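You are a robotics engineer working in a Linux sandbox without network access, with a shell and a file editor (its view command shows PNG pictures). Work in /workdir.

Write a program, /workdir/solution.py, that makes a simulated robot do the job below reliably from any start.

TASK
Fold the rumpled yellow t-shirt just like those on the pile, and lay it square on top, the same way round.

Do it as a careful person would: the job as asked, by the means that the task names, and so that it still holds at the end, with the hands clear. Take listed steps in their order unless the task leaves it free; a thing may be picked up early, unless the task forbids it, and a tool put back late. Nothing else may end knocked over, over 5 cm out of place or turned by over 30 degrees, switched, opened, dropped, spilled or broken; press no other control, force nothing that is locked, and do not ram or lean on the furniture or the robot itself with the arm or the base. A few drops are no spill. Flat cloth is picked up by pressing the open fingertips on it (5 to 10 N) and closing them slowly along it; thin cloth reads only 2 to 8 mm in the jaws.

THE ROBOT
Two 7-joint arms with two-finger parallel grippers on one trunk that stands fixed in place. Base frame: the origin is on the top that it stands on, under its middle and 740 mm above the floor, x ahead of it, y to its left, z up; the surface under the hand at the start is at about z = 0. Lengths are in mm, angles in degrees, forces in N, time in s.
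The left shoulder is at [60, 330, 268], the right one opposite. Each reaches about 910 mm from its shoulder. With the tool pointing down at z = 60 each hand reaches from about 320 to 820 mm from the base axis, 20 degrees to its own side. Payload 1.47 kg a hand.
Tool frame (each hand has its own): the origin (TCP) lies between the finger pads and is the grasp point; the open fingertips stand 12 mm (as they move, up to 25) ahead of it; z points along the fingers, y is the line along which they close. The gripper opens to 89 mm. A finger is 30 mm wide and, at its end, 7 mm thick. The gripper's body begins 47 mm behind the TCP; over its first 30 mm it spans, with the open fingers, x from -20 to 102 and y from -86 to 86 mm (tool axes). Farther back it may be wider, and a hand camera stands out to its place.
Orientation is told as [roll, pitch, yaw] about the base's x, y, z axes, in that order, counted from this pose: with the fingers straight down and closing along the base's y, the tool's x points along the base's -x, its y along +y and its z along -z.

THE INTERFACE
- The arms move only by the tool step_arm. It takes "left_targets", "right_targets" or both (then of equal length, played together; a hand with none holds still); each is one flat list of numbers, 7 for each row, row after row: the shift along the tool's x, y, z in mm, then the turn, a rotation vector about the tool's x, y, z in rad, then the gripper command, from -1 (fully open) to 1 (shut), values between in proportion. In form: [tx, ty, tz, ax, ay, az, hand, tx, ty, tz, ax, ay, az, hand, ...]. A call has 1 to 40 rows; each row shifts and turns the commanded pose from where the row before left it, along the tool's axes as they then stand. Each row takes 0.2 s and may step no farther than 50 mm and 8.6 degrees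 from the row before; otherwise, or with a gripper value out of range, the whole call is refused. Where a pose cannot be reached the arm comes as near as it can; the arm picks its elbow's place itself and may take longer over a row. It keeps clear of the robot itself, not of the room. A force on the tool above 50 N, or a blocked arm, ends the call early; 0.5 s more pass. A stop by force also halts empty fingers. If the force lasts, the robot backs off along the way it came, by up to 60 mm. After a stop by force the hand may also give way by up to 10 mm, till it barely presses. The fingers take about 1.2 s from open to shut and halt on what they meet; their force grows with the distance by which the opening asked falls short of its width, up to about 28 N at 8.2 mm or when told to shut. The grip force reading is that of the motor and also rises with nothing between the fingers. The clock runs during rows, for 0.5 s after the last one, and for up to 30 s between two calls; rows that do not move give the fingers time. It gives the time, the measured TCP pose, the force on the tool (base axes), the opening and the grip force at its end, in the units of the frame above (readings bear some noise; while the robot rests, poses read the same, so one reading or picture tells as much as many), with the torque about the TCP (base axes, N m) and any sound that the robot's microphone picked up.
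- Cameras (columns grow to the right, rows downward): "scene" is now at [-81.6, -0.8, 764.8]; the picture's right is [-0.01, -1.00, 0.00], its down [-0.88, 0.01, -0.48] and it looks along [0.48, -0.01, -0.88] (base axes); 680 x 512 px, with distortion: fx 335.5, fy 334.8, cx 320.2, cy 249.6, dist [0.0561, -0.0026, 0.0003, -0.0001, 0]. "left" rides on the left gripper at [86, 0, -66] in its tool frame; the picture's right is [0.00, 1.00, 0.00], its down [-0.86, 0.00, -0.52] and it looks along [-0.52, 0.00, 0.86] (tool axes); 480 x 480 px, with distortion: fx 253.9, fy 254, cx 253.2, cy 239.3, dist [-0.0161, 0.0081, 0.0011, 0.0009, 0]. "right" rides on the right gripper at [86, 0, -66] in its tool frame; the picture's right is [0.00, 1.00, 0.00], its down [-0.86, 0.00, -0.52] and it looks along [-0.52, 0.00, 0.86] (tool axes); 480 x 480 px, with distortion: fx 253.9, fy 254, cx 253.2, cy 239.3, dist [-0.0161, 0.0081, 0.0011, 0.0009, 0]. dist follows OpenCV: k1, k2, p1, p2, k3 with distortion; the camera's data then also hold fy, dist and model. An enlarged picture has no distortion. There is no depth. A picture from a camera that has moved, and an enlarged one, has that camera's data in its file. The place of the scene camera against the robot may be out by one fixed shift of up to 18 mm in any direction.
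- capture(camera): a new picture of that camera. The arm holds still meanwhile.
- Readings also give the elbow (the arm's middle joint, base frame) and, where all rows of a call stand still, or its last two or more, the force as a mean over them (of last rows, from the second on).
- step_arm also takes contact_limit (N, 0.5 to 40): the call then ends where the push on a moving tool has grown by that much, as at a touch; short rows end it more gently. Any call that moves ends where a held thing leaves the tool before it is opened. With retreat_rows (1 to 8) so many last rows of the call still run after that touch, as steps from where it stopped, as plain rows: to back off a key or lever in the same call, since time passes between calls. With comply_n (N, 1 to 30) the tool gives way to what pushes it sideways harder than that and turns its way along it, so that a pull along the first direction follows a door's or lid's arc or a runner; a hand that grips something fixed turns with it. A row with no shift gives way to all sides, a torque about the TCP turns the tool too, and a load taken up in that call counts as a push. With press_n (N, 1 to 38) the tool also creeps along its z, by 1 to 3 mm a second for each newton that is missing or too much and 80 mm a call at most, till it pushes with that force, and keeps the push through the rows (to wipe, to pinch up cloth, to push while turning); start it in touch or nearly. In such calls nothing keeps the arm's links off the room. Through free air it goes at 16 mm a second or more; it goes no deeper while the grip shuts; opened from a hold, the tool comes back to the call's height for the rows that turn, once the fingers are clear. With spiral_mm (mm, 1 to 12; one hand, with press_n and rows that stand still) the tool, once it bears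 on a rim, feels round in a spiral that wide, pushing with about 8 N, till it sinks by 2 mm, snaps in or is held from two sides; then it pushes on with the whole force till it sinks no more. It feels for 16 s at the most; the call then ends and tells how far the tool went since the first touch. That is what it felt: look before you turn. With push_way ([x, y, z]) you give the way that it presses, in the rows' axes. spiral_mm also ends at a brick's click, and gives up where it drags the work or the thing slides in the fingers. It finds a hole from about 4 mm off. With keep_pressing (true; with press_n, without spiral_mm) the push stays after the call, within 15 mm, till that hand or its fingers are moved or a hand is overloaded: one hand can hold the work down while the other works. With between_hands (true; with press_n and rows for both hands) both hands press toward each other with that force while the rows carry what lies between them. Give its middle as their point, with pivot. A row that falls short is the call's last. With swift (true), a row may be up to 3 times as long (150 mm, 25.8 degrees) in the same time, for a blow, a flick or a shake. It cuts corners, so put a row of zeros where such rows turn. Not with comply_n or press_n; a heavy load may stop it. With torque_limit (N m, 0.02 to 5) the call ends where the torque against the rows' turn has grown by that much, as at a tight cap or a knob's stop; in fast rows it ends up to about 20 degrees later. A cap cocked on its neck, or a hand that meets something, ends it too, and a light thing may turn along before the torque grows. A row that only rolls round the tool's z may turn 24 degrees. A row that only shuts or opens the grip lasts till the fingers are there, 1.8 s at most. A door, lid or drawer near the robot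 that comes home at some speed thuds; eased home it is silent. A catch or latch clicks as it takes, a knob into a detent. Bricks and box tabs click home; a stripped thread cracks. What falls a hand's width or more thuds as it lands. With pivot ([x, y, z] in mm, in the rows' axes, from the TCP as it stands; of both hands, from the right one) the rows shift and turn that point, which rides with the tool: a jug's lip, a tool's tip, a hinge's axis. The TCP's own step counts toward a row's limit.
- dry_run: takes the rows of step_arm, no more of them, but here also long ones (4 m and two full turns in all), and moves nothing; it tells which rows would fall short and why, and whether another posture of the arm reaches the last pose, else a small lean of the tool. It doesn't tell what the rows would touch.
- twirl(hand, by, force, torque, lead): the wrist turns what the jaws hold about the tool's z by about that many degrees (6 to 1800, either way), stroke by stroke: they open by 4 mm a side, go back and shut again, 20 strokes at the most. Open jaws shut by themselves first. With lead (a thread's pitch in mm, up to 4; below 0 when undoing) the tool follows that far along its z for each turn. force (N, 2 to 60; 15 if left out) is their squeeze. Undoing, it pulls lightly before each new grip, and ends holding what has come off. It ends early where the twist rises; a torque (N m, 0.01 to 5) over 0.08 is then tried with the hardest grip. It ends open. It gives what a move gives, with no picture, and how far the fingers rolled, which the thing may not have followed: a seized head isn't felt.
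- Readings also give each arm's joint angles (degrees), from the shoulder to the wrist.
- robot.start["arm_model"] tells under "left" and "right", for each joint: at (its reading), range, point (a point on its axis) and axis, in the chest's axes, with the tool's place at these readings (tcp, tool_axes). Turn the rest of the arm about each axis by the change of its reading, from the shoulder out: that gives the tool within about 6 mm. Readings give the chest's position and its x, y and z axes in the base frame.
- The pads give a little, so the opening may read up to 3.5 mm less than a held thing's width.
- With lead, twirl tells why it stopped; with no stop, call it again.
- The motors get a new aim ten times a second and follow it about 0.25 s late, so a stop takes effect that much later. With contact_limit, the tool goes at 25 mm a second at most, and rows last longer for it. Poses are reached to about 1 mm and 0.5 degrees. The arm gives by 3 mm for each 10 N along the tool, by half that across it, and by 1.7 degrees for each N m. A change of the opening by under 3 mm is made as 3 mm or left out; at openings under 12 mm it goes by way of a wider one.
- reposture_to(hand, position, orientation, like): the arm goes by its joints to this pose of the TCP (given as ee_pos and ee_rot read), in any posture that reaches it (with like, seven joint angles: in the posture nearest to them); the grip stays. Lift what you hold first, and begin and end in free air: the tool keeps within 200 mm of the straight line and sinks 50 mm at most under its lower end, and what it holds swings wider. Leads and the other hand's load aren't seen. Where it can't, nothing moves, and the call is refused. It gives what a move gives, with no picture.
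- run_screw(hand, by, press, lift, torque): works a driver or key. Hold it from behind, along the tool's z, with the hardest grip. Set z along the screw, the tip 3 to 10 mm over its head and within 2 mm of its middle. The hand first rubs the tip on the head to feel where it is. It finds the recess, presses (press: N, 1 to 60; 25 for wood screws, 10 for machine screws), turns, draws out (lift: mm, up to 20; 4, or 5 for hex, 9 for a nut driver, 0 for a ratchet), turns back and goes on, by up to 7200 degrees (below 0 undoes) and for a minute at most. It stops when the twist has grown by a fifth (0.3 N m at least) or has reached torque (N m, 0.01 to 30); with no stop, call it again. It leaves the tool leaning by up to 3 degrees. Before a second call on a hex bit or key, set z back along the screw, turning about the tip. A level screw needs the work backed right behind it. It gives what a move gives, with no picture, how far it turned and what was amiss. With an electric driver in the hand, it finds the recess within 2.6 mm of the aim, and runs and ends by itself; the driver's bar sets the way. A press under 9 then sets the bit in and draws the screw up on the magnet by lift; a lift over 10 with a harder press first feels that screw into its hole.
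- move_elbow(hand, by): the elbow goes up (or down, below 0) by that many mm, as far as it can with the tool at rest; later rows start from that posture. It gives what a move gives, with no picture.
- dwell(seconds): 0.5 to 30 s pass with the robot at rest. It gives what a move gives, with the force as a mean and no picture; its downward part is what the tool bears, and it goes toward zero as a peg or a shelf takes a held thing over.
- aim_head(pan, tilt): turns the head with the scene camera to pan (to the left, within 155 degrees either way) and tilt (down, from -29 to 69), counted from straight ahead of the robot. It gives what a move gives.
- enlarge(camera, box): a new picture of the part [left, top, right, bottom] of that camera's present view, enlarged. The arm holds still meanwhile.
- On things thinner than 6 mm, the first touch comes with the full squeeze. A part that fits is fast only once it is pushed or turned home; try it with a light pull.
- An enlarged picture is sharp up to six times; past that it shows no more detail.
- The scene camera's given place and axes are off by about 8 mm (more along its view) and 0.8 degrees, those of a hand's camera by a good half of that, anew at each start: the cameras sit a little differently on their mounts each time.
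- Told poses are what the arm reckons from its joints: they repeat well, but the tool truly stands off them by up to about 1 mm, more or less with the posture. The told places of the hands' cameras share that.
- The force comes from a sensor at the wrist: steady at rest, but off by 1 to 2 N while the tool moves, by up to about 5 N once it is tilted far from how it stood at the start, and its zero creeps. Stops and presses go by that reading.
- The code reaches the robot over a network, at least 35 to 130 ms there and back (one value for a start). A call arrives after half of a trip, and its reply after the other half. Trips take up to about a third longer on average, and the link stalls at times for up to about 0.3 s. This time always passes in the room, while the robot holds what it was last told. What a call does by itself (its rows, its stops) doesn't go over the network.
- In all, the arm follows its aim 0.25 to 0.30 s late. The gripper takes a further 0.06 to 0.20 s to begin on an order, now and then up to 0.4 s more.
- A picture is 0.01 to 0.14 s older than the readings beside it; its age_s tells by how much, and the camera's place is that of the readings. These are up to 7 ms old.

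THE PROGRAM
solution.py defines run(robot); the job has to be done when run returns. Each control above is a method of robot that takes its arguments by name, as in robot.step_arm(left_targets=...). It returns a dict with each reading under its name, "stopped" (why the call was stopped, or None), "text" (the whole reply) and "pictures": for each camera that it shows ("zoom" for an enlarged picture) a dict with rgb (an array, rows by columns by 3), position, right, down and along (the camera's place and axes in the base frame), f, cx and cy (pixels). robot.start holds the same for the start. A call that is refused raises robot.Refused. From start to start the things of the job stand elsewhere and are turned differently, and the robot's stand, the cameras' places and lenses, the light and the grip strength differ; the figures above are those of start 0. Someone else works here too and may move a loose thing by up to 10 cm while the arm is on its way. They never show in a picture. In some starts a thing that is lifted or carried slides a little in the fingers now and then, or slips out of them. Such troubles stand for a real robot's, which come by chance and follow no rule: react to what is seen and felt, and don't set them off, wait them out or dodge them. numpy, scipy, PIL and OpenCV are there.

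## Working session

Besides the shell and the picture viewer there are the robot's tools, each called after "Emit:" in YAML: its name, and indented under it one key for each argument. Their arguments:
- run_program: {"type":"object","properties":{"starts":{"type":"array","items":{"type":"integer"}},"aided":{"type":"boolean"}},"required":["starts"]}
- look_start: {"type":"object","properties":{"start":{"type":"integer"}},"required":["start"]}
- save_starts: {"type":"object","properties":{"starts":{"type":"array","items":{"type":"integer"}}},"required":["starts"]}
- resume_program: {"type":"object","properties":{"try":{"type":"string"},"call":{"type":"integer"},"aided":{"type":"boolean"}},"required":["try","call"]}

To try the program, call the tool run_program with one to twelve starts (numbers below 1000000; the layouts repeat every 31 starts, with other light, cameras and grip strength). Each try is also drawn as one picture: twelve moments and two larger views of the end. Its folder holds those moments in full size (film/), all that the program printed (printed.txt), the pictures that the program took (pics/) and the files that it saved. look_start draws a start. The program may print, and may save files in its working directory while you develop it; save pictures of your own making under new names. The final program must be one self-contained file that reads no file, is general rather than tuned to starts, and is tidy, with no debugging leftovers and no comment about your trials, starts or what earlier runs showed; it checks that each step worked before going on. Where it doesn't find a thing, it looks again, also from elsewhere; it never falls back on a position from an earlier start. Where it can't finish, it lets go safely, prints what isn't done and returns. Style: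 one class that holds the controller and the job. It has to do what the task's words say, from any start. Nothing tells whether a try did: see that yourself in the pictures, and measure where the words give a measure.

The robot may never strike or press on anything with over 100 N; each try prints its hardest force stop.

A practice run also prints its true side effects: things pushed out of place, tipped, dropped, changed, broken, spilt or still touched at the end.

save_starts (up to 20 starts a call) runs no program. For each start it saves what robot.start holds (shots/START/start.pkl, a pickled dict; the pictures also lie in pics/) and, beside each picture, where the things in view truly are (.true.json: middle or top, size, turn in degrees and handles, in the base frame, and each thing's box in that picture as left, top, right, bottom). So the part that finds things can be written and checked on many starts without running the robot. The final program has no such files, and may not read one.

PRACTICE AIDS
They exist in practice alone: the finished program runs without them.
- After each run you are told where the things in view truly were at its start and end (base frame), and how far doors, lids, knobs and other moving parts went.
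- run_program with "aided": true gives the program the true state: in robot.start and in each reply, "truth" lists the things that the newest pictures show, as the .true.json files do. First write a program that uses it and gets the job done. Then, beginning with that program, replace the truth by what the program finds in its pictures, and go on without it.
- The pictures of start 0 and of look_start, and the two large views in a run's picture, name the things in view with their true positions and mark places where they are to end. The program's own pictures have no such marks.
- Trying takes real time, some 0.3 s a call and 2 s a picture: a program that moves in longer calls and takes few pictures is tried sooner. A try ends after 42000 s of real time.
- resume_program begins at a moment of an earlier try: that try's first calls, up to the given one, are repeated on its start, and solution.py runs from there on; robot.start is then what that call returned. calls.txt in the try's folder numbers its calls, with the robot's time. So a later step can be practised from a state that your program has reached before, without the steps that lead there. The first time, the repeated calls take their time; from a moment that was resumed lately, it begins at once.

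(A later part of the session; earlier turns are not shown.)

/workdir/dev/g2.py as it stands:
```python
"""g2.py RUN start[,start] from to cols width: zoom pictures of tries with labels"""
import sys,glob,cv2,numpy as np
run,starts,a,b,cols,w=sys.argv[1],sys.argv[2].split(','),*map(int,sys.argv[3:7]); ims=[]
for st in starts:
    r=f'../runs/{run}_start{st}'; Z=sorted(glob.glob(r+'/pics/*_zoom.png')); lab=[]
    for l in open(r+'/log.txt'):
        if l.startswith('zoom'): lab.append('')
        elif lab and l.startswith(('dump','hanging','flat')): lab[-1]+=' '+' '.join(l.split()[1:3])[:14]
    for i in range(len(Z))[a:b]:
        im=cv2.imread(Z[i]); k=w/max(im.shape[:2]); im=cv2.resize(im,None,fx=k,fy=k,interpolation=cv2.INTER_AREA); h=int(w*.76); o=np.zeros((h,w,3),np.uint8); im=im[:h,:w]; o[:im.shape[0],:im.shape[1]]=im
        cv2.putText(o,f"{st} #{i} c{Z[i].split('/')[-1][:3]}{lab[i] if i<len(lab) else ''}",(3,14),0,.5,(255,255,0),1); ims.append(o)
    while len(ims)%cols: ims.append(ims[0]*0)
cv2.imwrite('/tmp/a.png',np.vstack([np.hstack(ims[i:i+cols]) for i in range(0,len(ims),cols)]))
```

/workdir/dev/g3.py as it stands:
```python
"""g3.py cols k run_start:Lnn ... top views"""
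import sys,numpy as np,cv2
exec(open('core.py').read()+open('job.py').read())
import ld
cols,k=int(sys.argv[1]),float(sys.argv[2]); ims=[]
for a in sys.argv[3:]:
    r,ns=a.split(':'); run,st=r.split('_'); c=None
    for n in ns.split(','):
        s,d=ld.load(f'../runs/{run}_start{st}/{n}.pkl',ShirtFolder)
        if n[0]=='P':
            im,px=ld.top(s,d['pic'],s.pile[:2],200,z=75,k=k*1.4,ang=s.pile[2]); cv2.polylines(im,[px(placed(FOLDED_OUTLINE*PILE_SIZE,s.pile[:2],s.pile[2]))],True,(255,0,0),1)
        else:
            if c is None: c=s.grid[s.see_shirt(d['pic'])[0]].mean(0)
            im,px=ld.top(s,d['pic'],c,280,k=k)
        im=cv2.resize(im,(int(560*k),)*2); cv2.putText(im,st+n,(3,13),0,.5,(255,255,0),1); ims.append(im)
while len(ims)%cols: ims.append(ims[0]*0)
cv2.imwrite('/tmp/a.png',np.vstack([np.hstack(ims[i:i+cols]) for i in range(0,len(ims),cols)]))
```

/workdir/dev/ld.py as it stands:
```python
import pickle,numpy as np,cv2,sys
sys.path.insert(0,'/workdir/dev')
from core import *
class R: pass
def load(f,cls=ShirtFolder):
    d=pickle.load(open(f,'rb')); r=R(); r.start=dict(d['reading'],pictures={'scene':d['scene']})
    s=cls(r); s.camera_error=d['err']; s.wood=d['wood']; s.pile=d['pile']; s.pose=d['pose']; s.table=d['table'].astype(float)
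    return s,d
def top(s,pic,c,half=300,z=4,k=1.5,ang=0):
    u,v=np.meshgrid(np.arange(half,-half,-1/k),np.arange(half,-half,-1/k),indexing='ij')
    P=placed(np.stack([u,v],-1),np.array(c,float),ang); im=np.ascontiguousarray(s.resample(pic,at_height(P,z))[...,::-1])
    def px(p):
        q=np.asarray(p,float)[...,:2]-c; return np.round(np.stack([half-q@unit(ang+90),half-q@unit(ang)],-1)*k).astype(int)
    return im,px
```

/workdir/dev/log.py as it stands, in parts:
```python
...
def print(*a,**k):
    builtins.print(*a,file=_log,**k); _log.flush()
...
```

```bash
cd /workdir/dev; for s in 125 126 127 129 132 134 140 141 144 146 150 151; do echo == $s; grep -E "^(flat|edge [-1]|strip|stack|laid|CHECK|Starting|TIMEOUT|tuck|dump P)" ../runs/016_start$s/log.txt | cut -c1-200; done
```

```text
== 125
edge 135.5 43 535.5
dump P01
Starting over: the shirt's hem did not come free.
flat [ 192. -223.   52.] 467 0.942 6100.0 [282.   0.]
flat [ 186. -228.   49.] 438 0.914 6584.0 [286.  -1.]
TIMEOUT
== 126
edge 180.0 24 157.5
dump P01
flat [188.  69.   1.] 524 0.995 6020.0 [263. -10.]
tuck 1 22
edge 1 [101. 105. 102. 100. 100. 100. 101. 103. 103. 103. 100. 100. 100. 102.
tuck -1 30
edge 1 [ 99.  99.  98.  98.  98. 100.  99.  99.  97.  97.  96.  96.  94.  96.
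edge -1 [-84. -82. -81. -81. -81. -79. -80. -80. -80. -78. -79. -79. -79. -79.
strip 1.1 -23 412 [180. 177.]
dump P11
stack 104 {'left': [193.0, -234.0, 98.0, -59.0, 5.0, -18.0, 0.0], 'right': [249.0, -348.0, 94.0, -59.0, 25.0, 36.0, 0.0]}
dump P12
laid [[ 21. -42.]] [(10, np.float64(1984.0)), (15, np.float64(828.0)), (20, np.float64(228.0)), (25, np.float64(0.0)), (30, np.float64(0.0))]
CHECK FAILED the shirt does not lie square on the pile
== 127
edge 180.0 329 334.5
dump P01
flat [178.   3.  -4.] 667 0.998 6328.0 [265.   3.]
tuck 1 23
edge 1 [101. 102. 104. 103. 104. 105. 104. 106. 105. 106. 105. 105. 106. 107.
tuck -1 37
edge 1 [ 95.  96.  98.  99. 100.  99. 100. 100. 101. 100.  99.  99. 100.  99.
edge -1 [-78. -77. -76. -75. -75. -74. -73. -74. -74. -73. -74. -73. -74. -74.
strip -3.3 -25 414 [174. 173.]
dump P11
stack 112 {'left': [211.0, -299.0, 98.0, -86.0, -4.0, -18.0, 0.0], 'right': [211.0, -423.0, 94.0, -86.0, 39.0, 21.0, 0.0]}
dump P12
laid [[19. -9.]] [(10, np.float64(444.0)), (15, np.float64(88.0)), (20, np.float64(16.0)), (25, np.float64(0.0)), (30, np.float64(0.0))]
CHECK OK
== 129
edge 180.5 399 316.5
dump P01
Starting over: the shirt's hem did not come free.
Starting over: the shirt's hem did not come free.
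TIMEOUT
== 132
edge 180.0 375 298.5
dump P01
flat [623.   5. 178.] 374 0.974 6124.0 [281.  -6.]
flat [620.  -1. 180.] 513 0.97 6144.0 [281.  -3.]
flat [624.   5. 175.] 636 0.958 6340.0 [276.   0.]
Starting over: the shirt does not lie flat.
TIMEOUT
== 134
edge 180.0 328 316.5
dump P01
flat [ 622. -217.  153.] 777 1.0 6176.0 [273.   0.]
tuck 1 46
edge 1 [107. 108. 109. 108. 108. 108. 108. 107. 108. 108. 107. 108. 107. 108.
tuck -1 21
edge 1 [102. 104. 105. 104. 105. 104. 102. 101. 102. 101. 102. 102. 100. 101.
edge -1 [-75. -75. -75. -75. -74. -74. -74. -72. -71. -70. -71. -72. -71. -72.
strip 153.2 -21 427 [178. 173.]
dump P10
stack 292 {'left': [747.0, 50.0, 98.0, 4.0, -27.0, -7.0, 0.0], 'right': [639.0, 18.0, 93.0, 4.0, 15.0, 41.0, 0.0]}
dump P11
laid [[  8. -31.]] [(10, np.float64(2688.0)), (15, np.float64(1780.0)), (20, np.float64(1252.0)), (25, np.float64(680.0)), (30, np.float64(340.0))]
CHECK FAILED cloth sticks out of the pile
== 140
edge 180.0 21 154.5
dump P01
Starting over: the shirt's hem did not come free.
flat [169.   3.  -3.] 775 0.99 6048.0 [269.  -1.]
tuck 1 25
edge 1 [107. 108. 107. 106. 105. 105. 104. 103. 102. 103. 102. 101. 103. 104.
tuck -1 73
TIMEOUT
== 141
edge 180.0 317 280.5
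dump P01
flat [639.  12. 172.] 362 0.97 5404.0 [251.  -1.]
Starting over: the shirt does not lie flat.
TIMEOUT
== 144
edge 180.0 23 340.5
dump P01
Starting over: the shirt's hem did not come free.
flat [202.  21.  -4.] 355 0.981 5424.0 [252.   4.]
flat [162.  -3.  -3.] 341 0.908 6396.0 [281.   4.]
flat [170.   9.  -6.] 363 0.949 6416.0 [271.   7.]
Starting over: the shirt does not lie flat.
TIMEOUT
== 146
edge 180.0 328 337.5
dump P01
flat [201.  -7.  -8.] 243 0.808 0.0 
flat [204.  -4.  -8.] 138 0.81 0.0 
flat [200.   8.  -8.] 134 0.853 0.0 
flat [203.  -1.  -7.] 173 0.845 0.0 
Starting over: the shirt does not lie flat.
TIMEOUT
== 150
edge 180.0 326 310.5
dump P01
flat [138.  13.  -8.] 103 0.861 4.0 [211.  68.]
flat [178. -15.  -6.] 232 0.822 0.0 
flat [181. -32.  -8.] 114 0.835 0.0 
flat [178. -35.  -7.] 133 0.804 0.0 
Starting over: the shirt does not lie flat.
TIMEOUT
== 151
edge 180.0 323 283.5
dump P01
Starting over: the shirt's hem did not come free.
flat [197. 171.  -2.] 645 0.999 6368.0 [264.   2.]
tuck 1 267
edge 1 [107. 107. 106. 104. 103.  99.  98.  96.  95.  93.  92.  92.  91.  90.
tuck -1 22
edge 1 [99. 97. 96. 94. 93. 91. 92. 92. 91. 90. 90. 88. 89. 88. 86. 85. 85. 82.
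edge -1 [-70. -72. -75. -79. -80. -82. -83. -85. -86. -88. -89. -91. -92. -94.
strip -4.9 -33 407 [170. 184.]
dump P14
stack 75 {'left': [284.0, -36.0, 93.0, 79.0, 36.0, -25.0, 0.0], 'right': [268.0, -152.0, 97.0, 79.0, 28.0, 13.0, 0.0]}
TIMEOUT
```

```bash
cd /workdir/dev; python g3.py 4 0.7 016_127:L08,L09,L10,P12 016_134:L07,L08,L09,P11 016_126:L08,L09,L10,P12
```

```text
(no output)
```

View /tmp/a.png

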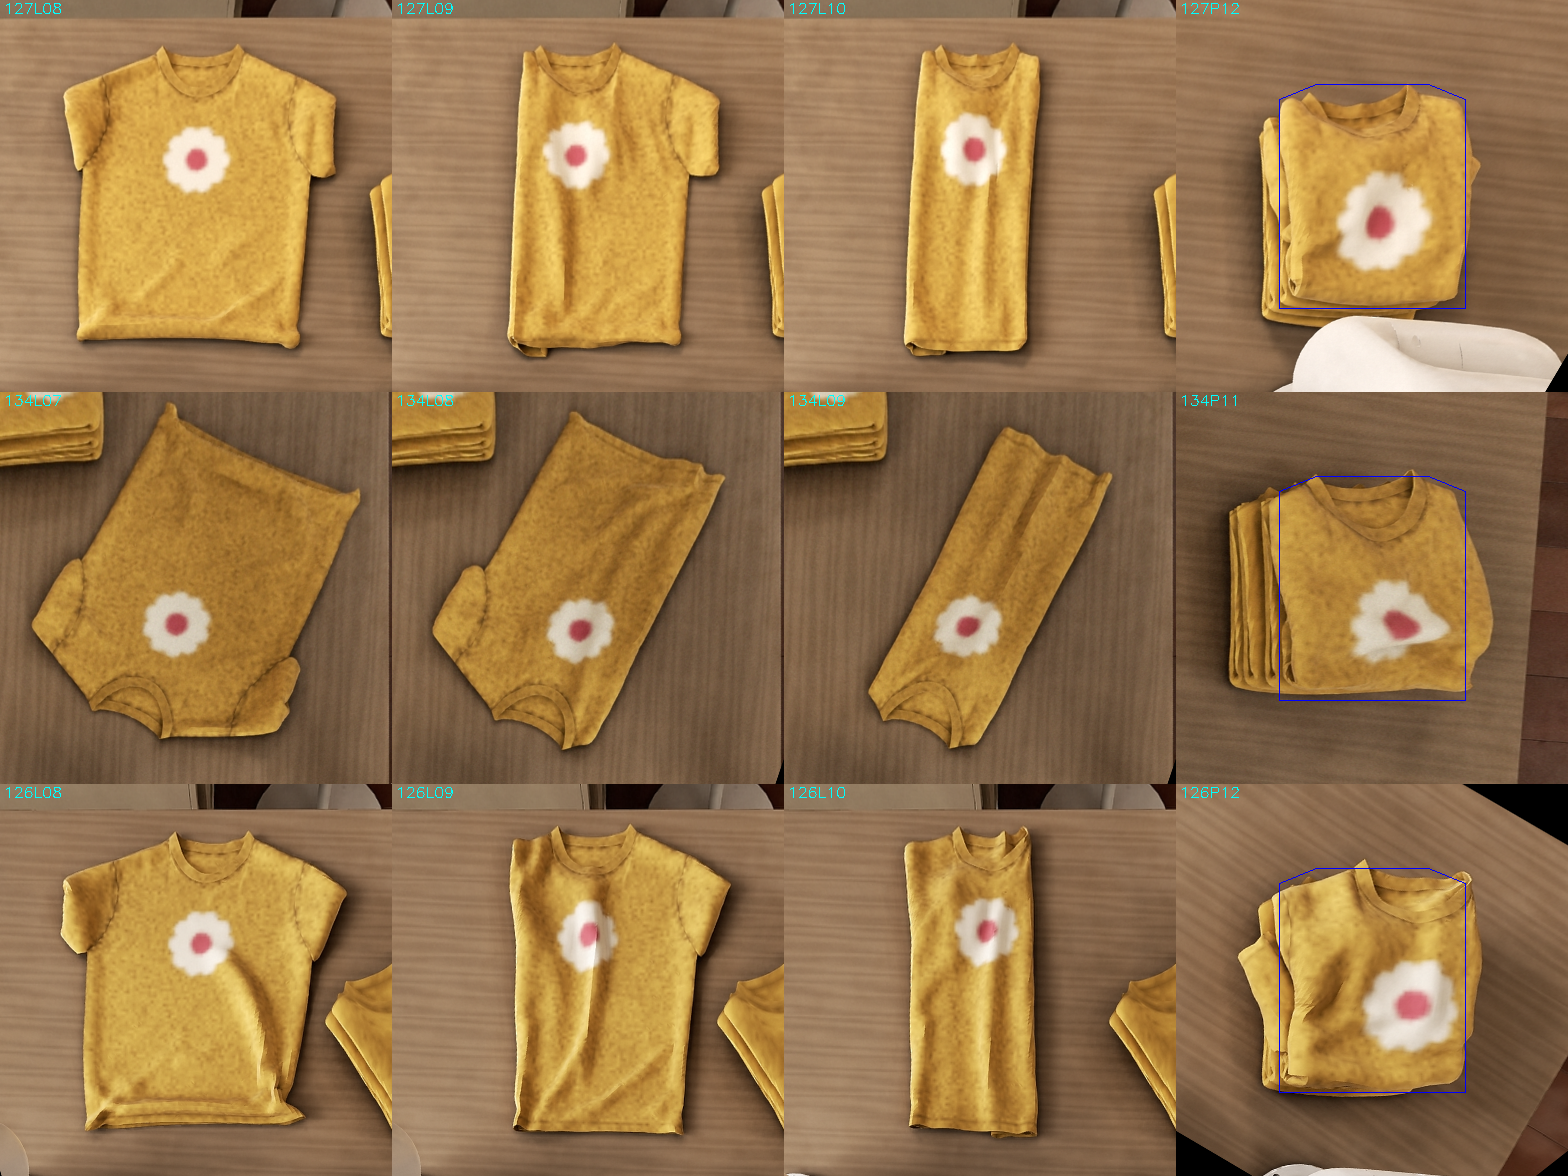

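View /workdir/runs/016_start127/film.png

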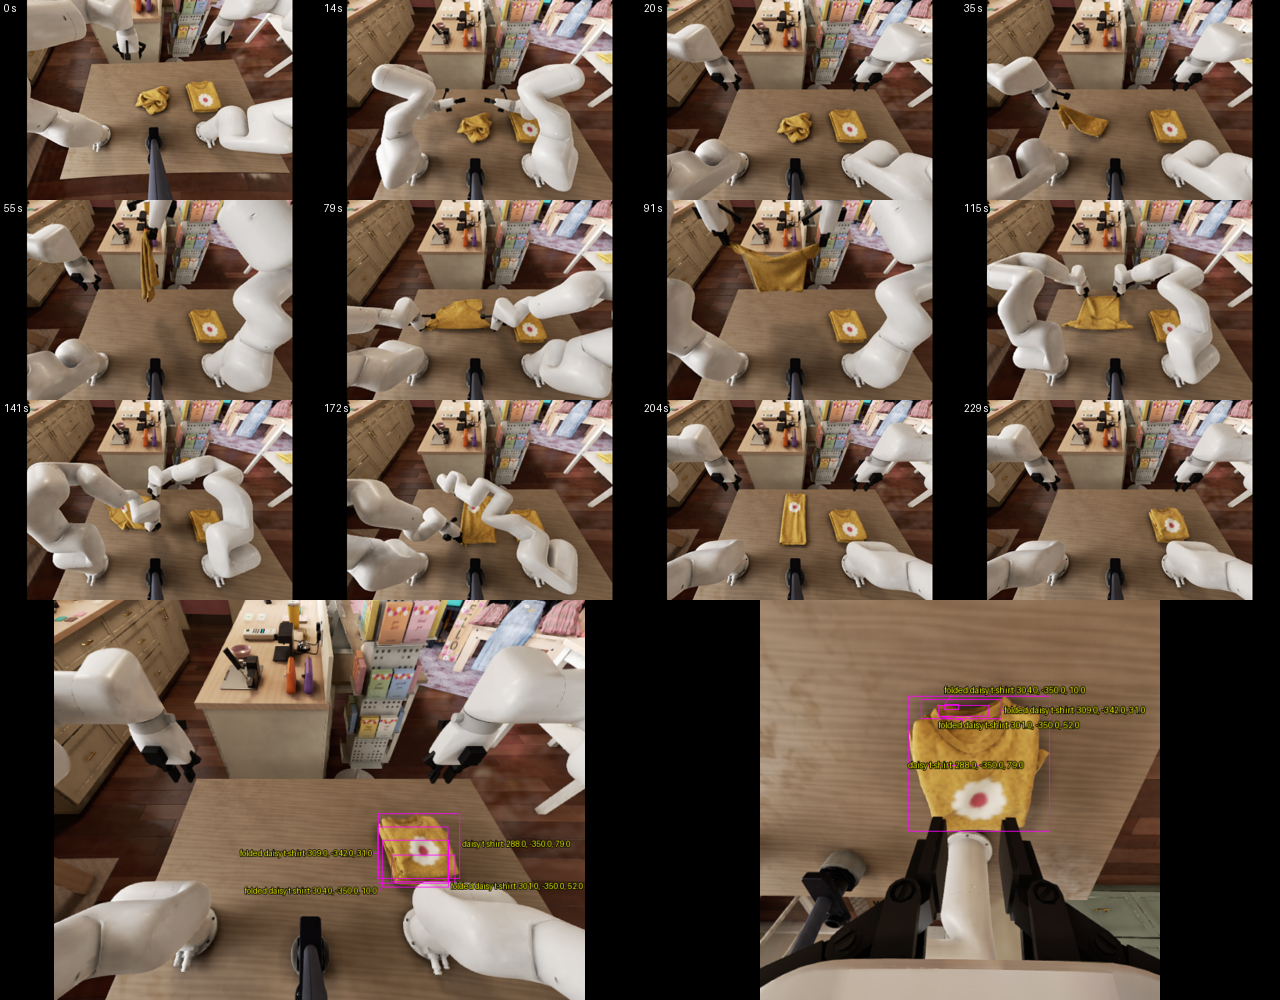

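```bash
cd /workdir/dev; for s in 186 187 189 194 196 198 200 202 203 207 213 216; do echo == $s; awk '/^t=/{t=$1} /STOP/&&!/contact_limit/{print t, substr($0,index($0,"STOP"),70)} /^(hanging|flat|Starting|TIMEOUT|dump L|hem\?|take)/{print t, $0}' ../runs/017_start$s/log.txt | cut -c1-150 | sed 's/np.float64//g' | awk '{ if ($2=="take") {print $1,"take",( ($0~/left/)?"L":"" ) ( ($0~/right/)?"R":"" ), $NF} else if ($2=="hem?") {} else print }' | tr '\n' ';' | sed 's/t=//g; s/dump //g; s/hanging/H/g; s/Starting over/SO/g' | cut -c1-900; echo; done
```

```text
== 186
19.4 L02;19.4 take L 16;35.3 L03;35.3 take R 36;49.7 H 439 194.0 15.0;54.9 L04;57.3 take L 35;69.6 H 371 432.0 9.0;76.2 L05;78.1 take R 46;92.1 H 504 332.0 6.19379997253418;97.9 L06;100.0 take LR 55;119.0 H 348 440.0 12.18139934539795;119.0 SO: the shirt does not come to lie flat.;128.3 L07;128.3 take L 25;144.4 L08;144.4 take R 42;159.9 H 514 238.0 3.3937997817993164;165.1 L09;167.0 take L 38;175.7 STOP stopped in row 5 (left hand): the held thing left the tool; the c;175.7 SO: stopped in row 5 (left hand): the held thing left the tool; the commanded pose is now the measured one.;188.2 L10;188.2 take L 14;205.3 L11;205.3 take R 35;215.6 TIMEOUT;

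== 187
17.3 L02;17.3 take R 25;32.4 L03;32.4 take L 39;46.4 H 486 326.0 5.0;52.8 L04;54.6 take LR 56;70.7 H 298 448.0 39.0;82.3 L05;82.3 take LR 50;97.2 H 277 430.0 4.599999904632568;108.9 L06;108.9 flat [562. 100. 222.] 0.66 0.987 0.0;108.9 take LR 138;113.9 STOP stopped in row 9 (right hand): the force on the tool passed its l;113.9 SO: stopped in row 9 (right hand): the force on the tool passed its limit at 50 N (the readings are from after the stop); the comma;116.8 L07;116.8 take L 17;130.5 L08;130.5 take R 38;144.3 H 531 294.0 5.0;150.2 L09;152.0 take L 176;160.1 SO: a pinch caught nothing.;164.6 L10;164.6 take R 159;178.6 L11;178.6 take L 37;191.9 H 545 306.0 4.599999904632568;197.4 L12;199.3 take L 182;213.2 SO: the shirt slipped out of the fingers.;216.7 TIMEOUT;

== 189
17.0 L02;17.0 take L 17;32.7 L03;32.7 take R 40;47.1 H 434 284.0 9.0;52.4 L04;54.1 take L 32;67.6 H 296 404.0 5.393799781799316;78.9 L05;78.9 flat [663.  24. 190.] 0.46 0.75 332.0;78.9 take LR 37;94.4 H 422 350.0 4.599999904632568;100.3 L06;103.2 take LR 58;121.6 H 305 440.0 40.544193267822266;134.1 L07;134.1 take LR 50;154.2 H 270 416.0 13.0;167.1 L08;167.1 flat [667.   5. 176.] 0.78 0.976 0.0;167.1 take LR 37;179.3 H 345 352.0 3.3937997817993164;185.1 L09;186.9 take LR 53;204.5 H 318 458.0 4.599999904632568;216.3 TIMEOUT;

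== 194
18.7 L02;18.7 take L 14;34.1 L03;34.1 take R 35;46.6 H 459 294.0 5.0;52.1 L04;53.9 take LR 55;66.5 H 295 428.0 7.399999618530273;78.3 L05;78.3 take LR 41;91.8 H 290 412.0 35.78759765625;103.1 L06;103.1 flat [125.  21.  -3.] 0.68 0.971 0.0;103.1 take LR 38;122.2 H 396 380.0 4.599999904632568;128.3 L07;130.0 take LR 55;148.0 H 324 446.0 42.550392150878906;159.5 L08;159.5 flat [164.  10.  -5.] 0.92 1.0 0.0;176.8 L09;176.8 SO: a side of the shirt does not lie spread out.;184.0 L10;184.0 take L 89;197.2 L11;197.2 take R 35;210.8 H 482 314.0 6.19379997253418;216.5 TIMEOUT;

== 196
16.7 L02;16.7 take L 53;32.3 L03;32.3 take R 36;46.8 H 424 278.0 5.0;52.2 L04;53.9 take R 36;66.2 H 439 300.0 9.393799781799316;71.5 L05;74.3 take L 49;86.3 H 299 458.0 15.0;98.0 L06;98.0 take LR 41;115.7 H 276 424.0 33.756595611572266;128.9 L07;128.9 flat [ 87.   2. -22.] 0.56 0.927 0.0;128.9 take LR 38;148.6 H 427 348.0 11.393799781799316;154.4 L08;156.1 take LR 52;167.7 H 295 462.0 39.393798828125;179.6 L09;179.6 flat [103. -17. -24.] 0.65 0.977 0.0;179.6 take LR 40;196.8 H 433 372.0 15.0;203.1 L10;204.7 take LR 51;217.0 TIMEOUT;

== 198
17.6 L02;17.6 take L 18;33.0 L03;33.0 take R 38;48.5 H 436 268.0 11.787599563598633;54.0 L04;56.3 take L 34;73.8 H 307 396.0 3.3937997817993164;86.5 L05;86.5 flat [ 619. -110.  149.] 0.53 0.779 468.0;86.5 take LR 43;99.7 H 257 362.0 5.0;105.2 L06;106.9 take LR 55;124.8 H 327 422.0 39.793792724609375;137.0 L07;137.0 take LR 49;155.9 H 289 406.0 4.599999904632568;168.7 L08;168.7 flat [ 605. -133.  135.] 0.76 1.0 0.0;168.7 SO: a side of the shirt does not lie spread out.;171.9 L09;171.9 take R 15;185.9 L10;185.9 take L 44;200.9 H 537 308.0 3.3937997817993164;206.4 L11;209.3 take L 34;220.2 TIMEOUT;

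== 200
17.3 L02;17.3 take L 94;34.1 L03;34.1 take R 37;48.7 H 472 276.0 7.399999618530273;54.2 L04;56.0 take L 31;68.5 H 292 450.0 22.968997955322266;81.9 L05;81.9 flat [609. 100. 179.] 0.57 0.979 4308.0;81.9 take LR 38;102.0 H 325 368.0 3.3937997817993164;108.2 L06;110.0 take R 34;123.9 H 296 438.0 25.0;136.7 L07;136.7 take LR 49;151.5 H 286 330.0 7.393799781799316;157.4 L08;159.2 take R 82;173.5 H 279 464.0 39.75039291381836;186.9 L09;186.9 take LR 49;200.6 H 281 400.0 9.787599563598633;212.9 L10;212.9 flat [624. 134. 195.] 0.76 1.0 0.0;216.5 TIMEOUT;

== 202
17.1 L02;17.1 take L 48;34.0 L03;34.0 take R 37;48.7 H 464 256.0 9.0;53.4 L04;56.1 take L 35;68.8 H 283 434.0 27.0;80.1 L05;80.1 take LR 49;94.1 H 300 344.0 8.993799209594727;99.3 L06;101.2 take R 32;115.8 H 477 282.0 11.0;120.6 L07;122.3 take R 40;140.1 H 306 426.0 5.393799781799316;153.0 L08;153.0 flat [632.  -4. 180.] 0.88 1.0 0.0;169.0 L09;187.4 L10;209.9 L11;220.8 TIMEOUT;

== 203
16.7 L02;16.7 take L 15;30.7 L03;30.7 take R 39;45.6 H 474 332.0 7.0;51.2 L04;53.7 take R 36;65.8 H 475 328.0 5.393799781799316;71.4 L05;74.0 take LR 53;86.1 H 318 442.0 20.193798065185547;98.4 L06;98.4 take LR 41;111.1 H 291 416.0 36.99379348754883;122.1 L07;122.1 flat [152. -13.   4.] 0.67 0.972 0.0;122.1 take LR 39;136.6 H 402 346.0 5.393799781799316;142.4 L08;144.1 take LR 57;156.8 H 301 422.0 38.97519302368164;167.3 L09;167.3 flat [164.  11.  -6.] 0.67 0.968 0.0;167.3 take LR 38;183.7 H 331 368.0 3.0;189.1 L10;191.5 take LR 53;203.8 H 296 436.0 40.99999237060547;215.7 TIMEOUT;

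== 207
32.4 L02;32.4 take L 17;47.7 L03;47.7 take R 38;61.4 H 473 264.0 5.0;66.3 L04;68.9 take L 26;84.9 H 296 464.0 20.575199127197266;96.5 L05;96.5 flat [604.   2. 147.] 0.56 0.961 3924.0;96.5 take LR 43;113.1 H 358 344.0 4.599999904632568;119.0 L06;121.5 take R 108;134.1 H 295 430.0 19.375198364257812;145.8 L07;145.8 flat [687.  12. 160.] 0.51 0.835 368.0;145.8 take LR 44;161.0 H 421 302.0 14.18139934539795;166.5 L08;168.3 take L 29;180.4 H 496 344.0 14.981399536132812;186.4 L09;188.2 take R 38;200.3 H 515 338.0 5.393799781799316;206.2 L10;207.9 take LR 52;215.2 TIMEOUT;

== 213
16.9 L02;16.9 take L 18;31.8 L03;31.8 take R 38;44.1 H 420 286.0 11.0;49.4 L04;51.1 take L 25;67.3 H 298 416.0 7.0;78.6 L05;78.6 flat [651.  63. 156.] 0.5 0.915 1148.0;78.6 take LR 44;97.4 H 385 330.0 5.0;103.0 L06;104.9 take LR 51;122.5 H 325 452.0 40.5751953125;134.3 L07;134.3 take LR 49;152.3 H 306 394.0 5.0;163.9 L08;163.9 flat [670. 141. 165.] 0.66 0.968 0.0;163.9 take LR 57;181.7 H 360 336.0 5.393799781799316;187.3 L09;190.5 take LR 49;207.3 H 317 442.0 7.787599563598633;216.3 TIMEOUT;

== 216
17.5 L02;17.5 take L 16;32.9 L03;32.9 take R 38;47.9 H 455 258.0 11.393799781799316;52.8 L04;54.4 take L 32;70.5 H 286 410.0 7.787599563598633;82.3 L05;82.3 flat [672.  18. 186.] 0.48 0.718 468.0;82.3 take LR 49;96.7 H 383 346.0 4.599999904632568;102.5 L06;104.3 take R 40;122.4 H 308 488.0 24.575199127197266;134.9 L07;134.9 take LR 48;147.2 H 292 330.0 9.393799781799316;152.6 L08;154.2 take R 35;171.5 H 272 446.0 34.19379425048828;184.0 L09;184.0 take LR 48;198.5 H 279 396.0 11.79379940032959;210.2 L10;210.2 flat [667.   8. 176.] 0.67 0.994 0.0;210.2 take LR 44;217.7 TIMEOUT;
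```

```bash
cd /workdir/dev; cat ld.py; cat h4.py; python g2.py 017 189,194,198 4 16 6 300
```

```text
import pickle,numpy as np,cv2,sys
sys.path.insert(0,'/workdir/dev')
from core import *
class R: pass
def load(f,cls=ShirtFolder):
    d=pickle.load(open(f,'rb')); r=R(); r.start=dict(d['reading'],pictures={'scene':d['scene']})
    s=cls(r); s.camera_error=d['err']; s.wood=d['wood']; s.pile=d['pile']; s.pose=d['pose']; s.table=d['table'].astype(float)
    return s,d
def top(s,pic,c,half=300,z=4,k=1.5,ang=0):
    u,v=np.meshgrid(np.arange(half,-half,-1/k),np.arange(half,-half,-1/k),indexing='ij')
    P=placed(np.stack([u,v],-1),np.array(c,float),ang); im=np.ascontiguousarray(s.resample(pic,at_height(P,z))[...,::-1])
    def px(p):
        q=np.asarray(p,float)[...,:2]-c; return np.round(np.stack([half-q@unit(ang+90),half-q@unit(ang)],-1)*k).astype(int)
    return im,px
import pickle,sys,numpy as np,cv2
exec(open('core.py').read()+open('job.py').read())
import ld
ims=[]
for e in pickle.load(open('/tmp/drapes.pkl','rb')):
    s,d=ld.load(e['f'],ShirtFolder); im=e['im'].copy(); c=e['c']
    px=lambda p:tuple(np.round(np.array([300-(p[1]-c[1]),300-(p[0]-c[0])])*.55).astype(int).tolist())
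    r=s.find_hem(e['cloth'])
    for h in HANDS:
        if s.holds(h): cv2.circle(im,px(s.pose[h][:2]),4,(255,0,0),-1)
    if r:
        for h,t in r.items(): cv2.circle(im,px(t[0]),6,(0,0,255),2); cv2.putText(im,h[0],px(t[0]+[15,15]),0,.6,(255,255,255),2)
    cv2.putText(im,e['name']+' '+e['hang'],(3,13),0,.45,(255,255,0),1); ims.append(cv2.resize(im,(250,250),interpolation=cv2.INTER_AREA))
while len(ims)%8: ims.append(ims[0]*0)
print(len(ims))
cv2.imwrite('/tmp/a.png',np.vstack([np.hstack(ims[i:i+8]) for i in range(0,len(ims),8)]))
```

View /tmp/a.png

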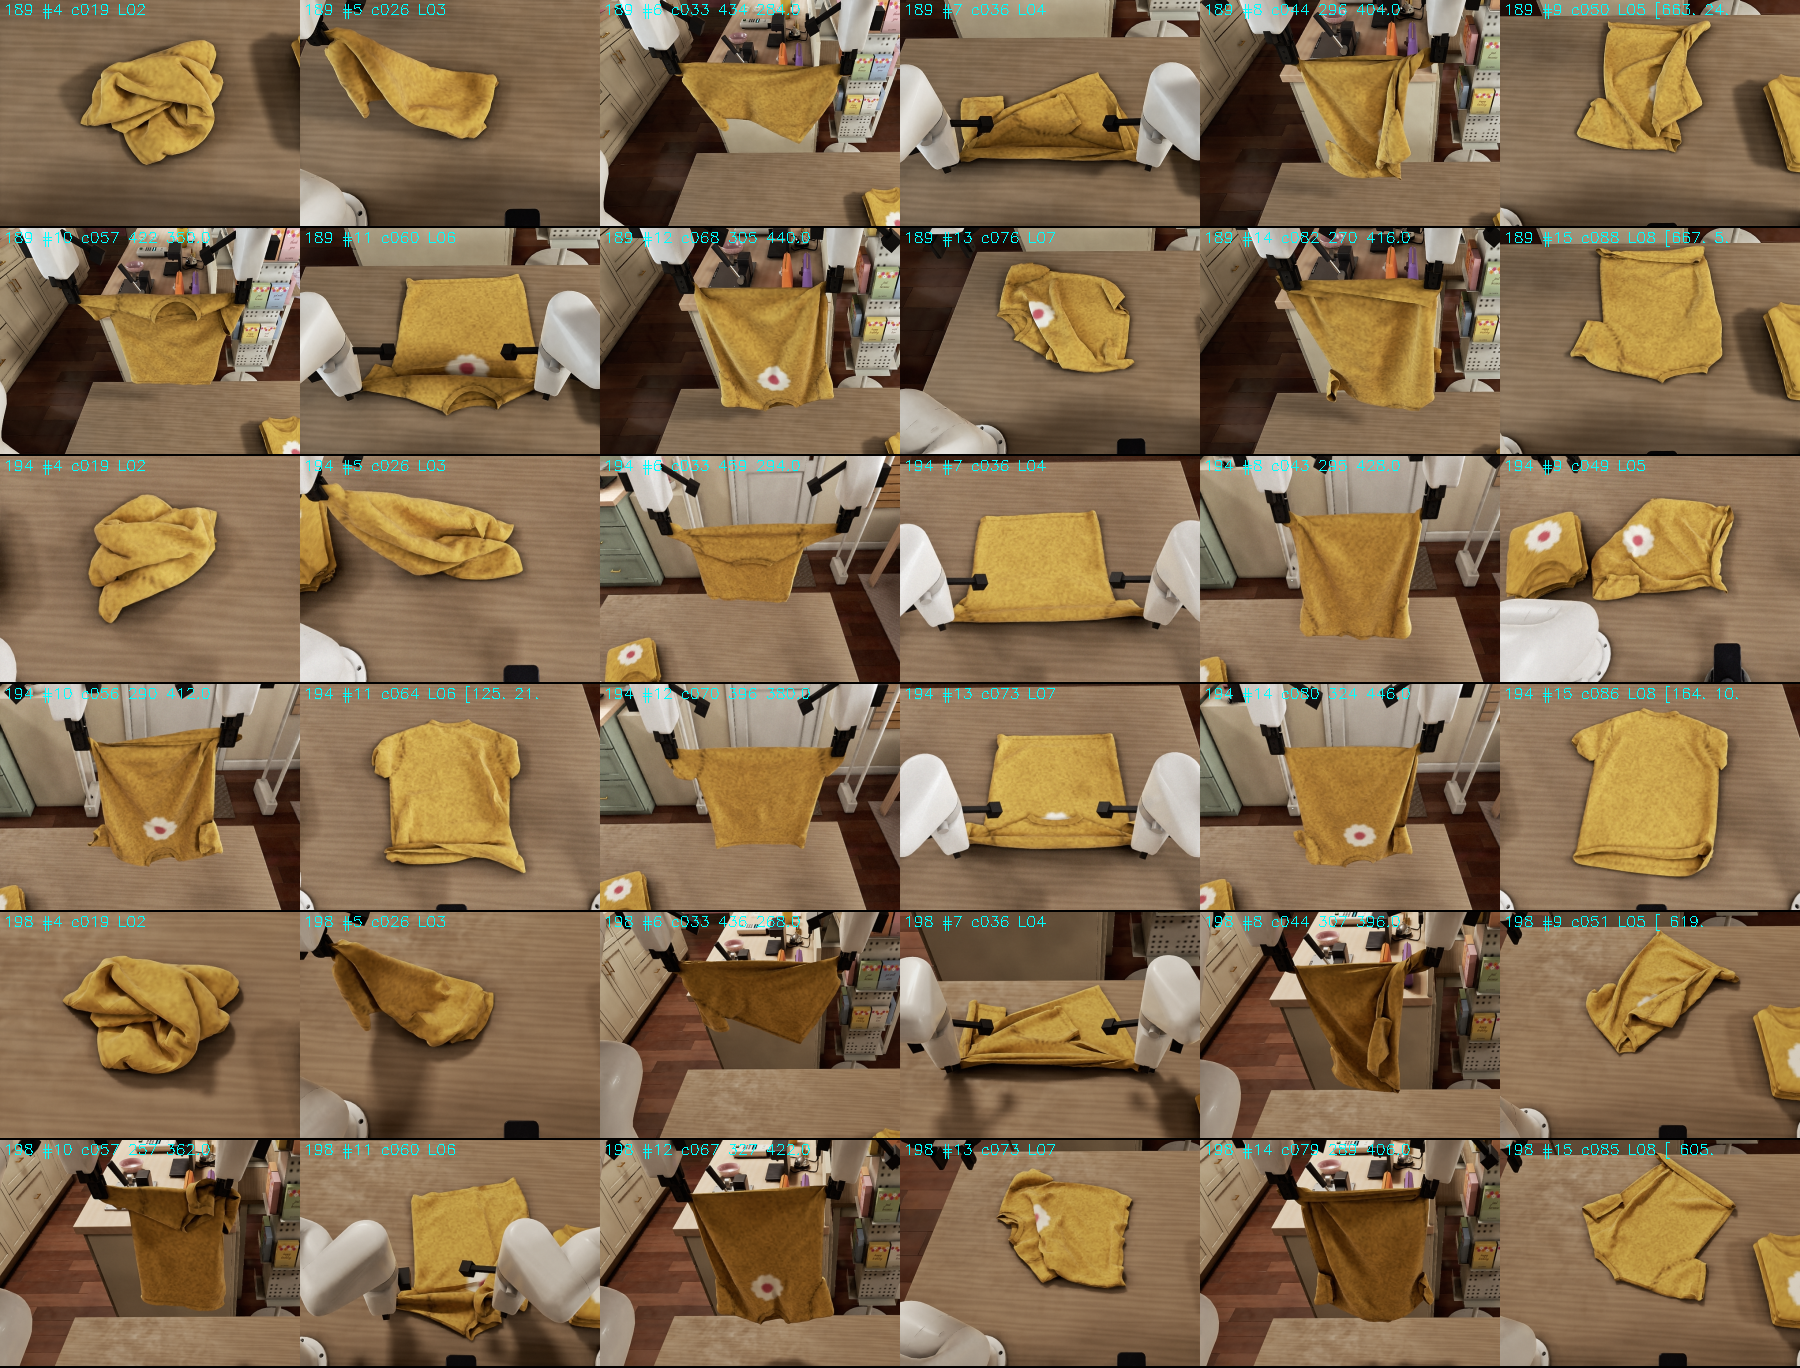

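```bash
cd /workdir/dev; python - <<'E'
import glob,cv2,numpy as np
ims=[]
for st in (127,134,126):
    Z=sorted(glob.glob(f'../runs/016_start{st}/pics/*_zoom.png'))
    for z in Z[-2:]:
        im=cv2.imread(z); k=520/max(im.shape[:2]); im=cv2.resize(im,None,fx=k,fy=k,interpolation=cv2.INTER_AREA); o=np.zeros((520,520,3),np.uint8); o[:im.shape[0],:im.shape[1]]=im; ims.append(o)
    F=sorted(glob.glob(f'../runs/016_start{st}/film/*')); print(F[-3:])
    im=cv2.imread(F[-1]); k=520/max(im.shape[:2]); im=cv2.resize(im,None,fx=k,fy=k,interpolation=cv2.INTER_AREA); o=np.zeros((520,520,3),np.uint8); o[:im.shape[0],:im.shape[1]]=im; ims.append(o)
cv2.imwrite('/tmp/a.png',np.vstack([np.hstack(ims[i:i+3]) for i in range(0,9,3)]))
E
ls ../runs/01[0-3]_start30/pics | head -120 | tr '\n' ' '; cat x3.py; tail -32 ../runs/016_start134/log.txt | cut -c1-220
```

```text
['../runs/016_start127/film/09_172s.png', '../runs/016_start127/film/10_204s.png', '../runs/016_start127/film/11_229s.png']
['../runs/016_start134/film/09_156s.png', '../runs/016_start134/film/10_173s.png', '../runs/016_start134/film/11_203s.png']
['../runs/016_start126/film/09_183s.png', '../runs/016_start126/film/10_205s.png', '../runs/016_start126/film/11_232s.png']
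../runs/010_start30/pics: 113_zoom.json 113_zoom.png 114_scene.json 114_scene.png  ../runs/011_start30/pics: 114_zoom.json 114_zoom.png 115_scene.json 115_scene.png 121_zoom.json 121_zoom.png 122_left.json 122_left.png 123_right.json 123_right.png 125_zoom.json 125_zoom.png 129_zoom.json 129_zoom.png 134_zoom.json 134_zoom.png 135_left.json 135_left.png 136_right.json 136_right.png 138_zoom.json 138_zoom.png 143_zoom.json 143_zoom.png  ../runs/012_start30/pics: 114_zoom.json 114_zoom.png 115_scene.json 115_scene.png 124_zoom.json 124_zoom.png 133_zoom.json 133_zoom.png 138_zoom.json 138_zoom.png 139_left.json 139_left.png 140_right.json 140_right.png 146_zoom.json 146_zoom.png 151_zoom.json 151_zoom.png 152_left.json 152_left.png 153_right.json 153_right.png 159_zoom.json 159_zoom.png  ../runs/013_start30/pics: 114_zoom.json 114_zoom.png 115_scene.json 115_scene.png 124_zoom.json 124_zoom.png 132_zoom.json 132_zoom.png 137_zoom.json 137_zoom.png 138_left.json 138_left.png 139_right.json 139_right.png 145_zoom.json 145_zoom.png class Exp(Resumed):
    def pinch(s,poses,hover=90):
        paths={}
        for hand,pose in poses.items():
            back=-s.attitude(hand,pose[None])[0].apply([0,0,1])
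            up=lambda d:np.r_[pose[:3]+[0,0,d],pose[3:]]
            paths[hand]=[s.clear_of_cloth(hand,hover),s.goal(hand,z=hover,start=pose),up(14),pose]
        s.travel(paths,[60,100,36,14])
        rows={h:[s.goal(h,z=s.pose[h][2]-0.2*(i%2==0),opening=f*p[6]) for i,f in enumerate((1,1,.8,.6,.4,.2,0,0,0))] for h,p in poses.items()}
        s.move(rows,press_n=7)
    def withdraw(s,hands,opening,d=45):
        s.move({h:[s.goal(h,z=s.pose[h][2]+k*0.5*opening/2*np.sin(np.radians(length(s.pose[h][4:6]))),opening=opening) for k in (1,2,2.02)] for h in hands})
        P={}
        for h in hands:
            p=s.pose[h].copy(); p[:3]-=d*s.attitude(h,p[None])[0].apply([0,0,1]); P[h]=p
        s.move(P,20); s.park(hands)
    def under(s,F,side,stations,c=92,W=50,H=170,lean=45,over=0):
        out=unit(F[2]+90*side); pts=placed([[x,c*side] for x in stations],F[:2],F[2]); al=unit(bearing(pts[1]-pts[0]))
        plans=[]
        for order in(HANDS,HANDS[::-1]):
            opt={}
            for h,p,k in zip(order,pts,(-1,1)):
                q=p+4*k*al
                opt[h]=[[s.tip_pose(h,p,6,hd,(0,0),W),s.tip_pose(h,q-30*out,30,hd),s.tip_pose(h,q-(H-20)*out,H-20,hd),
                         s.tip_pose(h,q-(70-over)*out,58,hd,-lean/2*out),s.tip_pose(h,q-(14-over)*out,14,hd,-lean*out)] for hd in s.headings(h,p,F[2])]
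            plans.append(s.choose(opt))
        cost,P=min(plans,key=lambda p:p[0]); print('under',side,cost)
        s.pinch({h:p[0] for h,p in P.items()})
        s.travel({h:p[1:] for h,p in P.items()},[30,30,22,22])
        s.withdraw(HANDS,24)
        cloth,_=s.look(placed(SHIRT,F[:2],F[2])); print('edges',*s.edges(cloth,F,np.arange(30.,391,30)),sep='\n')
        return cloth
    def cross(s,F,cloth,c=212,W=50,inset=38):
        r,l=s.edges(cloth,F,np.array([c*1.]));pts=placed([[c,l[0]-inset],[c,r[0]+inset]],F[:2],F[2]); out=-unit(F[2]); al=unit(bearing(pts[1]-pts[0]))
        opt={}
        for h,p,k,lean in zip(HANDS[::-1],pts,(-1,1),(-10,40)):
            q=p+2*k*al; a=-18*k*al; hd=bearing(k*al); hd=bearing(p-SHOULDER[h])+wrap(hd-bearing(p-SHOULDER[h]))
            opt[h]=[[s.tip_pose(h,p,11,hd,a,W),s.tip_pose(h,q-10*out,50,hd,a),s.tip_pose(h,q-70*out,225,hd,a),s.tip_pose(h,q-205*out,225,hd,a),
                     s.tip_pose(h,q-190*out,190,hd,a),s.tip_pose(h,q-70*out,66,hd,a-lean/2*out),s.tip_pose(h,q-14*out,20,hd,a-lean*out)]]
        cost,P=s.choose(opt); print('cross',cost,s.clearance({h:p[0] for h,p in P.items()}))
        s.pinch({h:p[0] for h,p in P.items()})
        s.travel({h:p[1:3] for h,p in P.items()},40)
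        s.zoom(at_height(P['left'][2][:2]+[0,-50]+150*unit(np.arange(0,360,45)),np.array([0,250]*4))); s.cam(*HANDS)
        s.travel({h:p[3:] for h,p in P.items()},[40,30,30,24])
        s.withdraw(HANDS,30)
    def script(s):
        F=np.array([669,98,175.])
        s.under(F,1,(14,392),80,over=14,H=180)
        cloth=s.under(F,-1,(14,392),76,over=4,H=175)
        s.cross(F,cloth)
        s.measure_bundle(F)
zoom
dump P10
pile [689.3 124.4  94.4] 0.94 daisy [690.  81.]
place [256. -60.  10.] 91 [ 53.  43.  65.  50. 115. 200. 153.]
dry every row is in reach
stack 292 {'left': [747.0, 50.0, 98.0, 4.0, -27.0, -7.0, 0.0], 'right': [639.0, 18.0, 93.0, 4.0, 15.0, 41.0, 0.0]}
t=177.3 {'swift': True} rows=9 
     l [456, -81, 35, 63, -12, -24, 50] at [455.1, -81.9, 36.1] miss 1.4 F [0.1, -1.1, -0.2] w 49.6 0.1 q [30, 33, 10, 109, 36, 38, 73]
     r [402, -187, 34, 63, 8, 16, 50] at [401.6, -187.7, 33.6] miss 1.4 F [0.6, 1.2, 0.4] w 50.4 0.0 q [117, -12, -101, 160, 12, 6, -59]
t=186.5 {'press_n': 7} rows=9 
     l [456, -81, 35, 63, -12, -24, 0] at [454.6, -88.3, 32.4] miss 7.7 F [0.3, -0.7, 8.3] w 6.9 15.2 q [31, 34, 10, 109, 36, 37, 73]
     r [402, -187, 34, 63, 8, 16, 0] at [404.8, -186.3, 31.6] miss 3.5 F [0.0, 1.7, 8.0] w 6.9 20.7 q [122, -12, -106, 159, 11, 6, -59]
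t=192.4  rows=25 
     l [729, 235, 334, 4, -27, -2, 0] at [729.2, 235.4, 329.1] miss 4.9 F [-0.5, 0.2, -0.3] w 6.4 14.3 q [5, 36, 1, 53, 5, 81, 10]
     r [617, 218, 330, 4, 18, 1, 0] at [616.2, 216.5, 330.2] miss 2.0 F [-0.4, 1.5, 0.1] w 6.4 19.5 q [60, 44, -23, 54, 4, 52, 41]
zoom
t=196.4  rows=16 
     l [747, 50, 98, 4, -27, -7, 0] at [747.3, 50.0, 99.3] miss 1.4 F [-0.6, 1.3, 2.5] w 6.4 14.4 q [14, 60, 8, 50, 12, 62, 17]
     r [639, 18, 93, 4, 15, 41, 0] at [637.7, 17.0, 92.8] miss 1.2 F [1.5, 3.6, 2.3] w 6.4 19.4 q [10, 37, 20, 102, 61, 22, -35]
t=198.4  rows=3 
     l [747, 50, 105, 4, -27, -7, 30] at [746.7, 50.7, 105.1] miss 1.1 F [0.2, -0.5, 0.2] w 30.0 0.0 q [14, 59, 8, 51, 12, 62, 17]
     r [639, 18, 103, 4, 15, 41, 30] at [637.5, 16.2, 101.9] miss 2.3 F [1.8, 2.4, -0.5] w 30.4 0.0 q [10, 36, 20, 102, 59, 22, -33]
t=199.6  rows=3 
     l [744, 64, 148, 4, -27, -7, 30] at [744.1, 65.3, 146.6] miss 1.4 F [0.4, -0.4, 0.0] w 30.4 0.1 q [13, 55, 8, 51, 12, 66, 17]
     r [627, -13, 134, 4, 15, 41, 30] at [626.5, -13.1, 134.0] miss 0.5 F [1.4, 1.8, -0.4] w 30.4 0.0 q [7, 28, 19, 107, 59, 26, -33]
t=203.3 {'swift': True} rows=11 
     l [370, 340, 330, 0, 0, 0, 50] at [371.3, 341.6, 329.3] miss 2.2 F [0.0, -0.1, 0.1] w 49.6 0.0 q [11, -33, -10, 130, -6, 83, 4]
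     r [370, -340, 330, 0, 0, 0, 50] at [370.6, -339.5, 328.8] miss 1.4 F [-0.3, 0.2, 0.0] w 50.4 0.2 q [21, -35, -17, 130, -9, 83, 8]
zoom
dump P11
laid [[  8. -31.]] [(10, np.float64(2688.0)), (15, np.float64(1780.0)), (20, np.float64(1252.0)), (25, np.float64(680.0)), (30, np.float64(340.0))]
CHECK FAILED cloth sticks out of the pile
```

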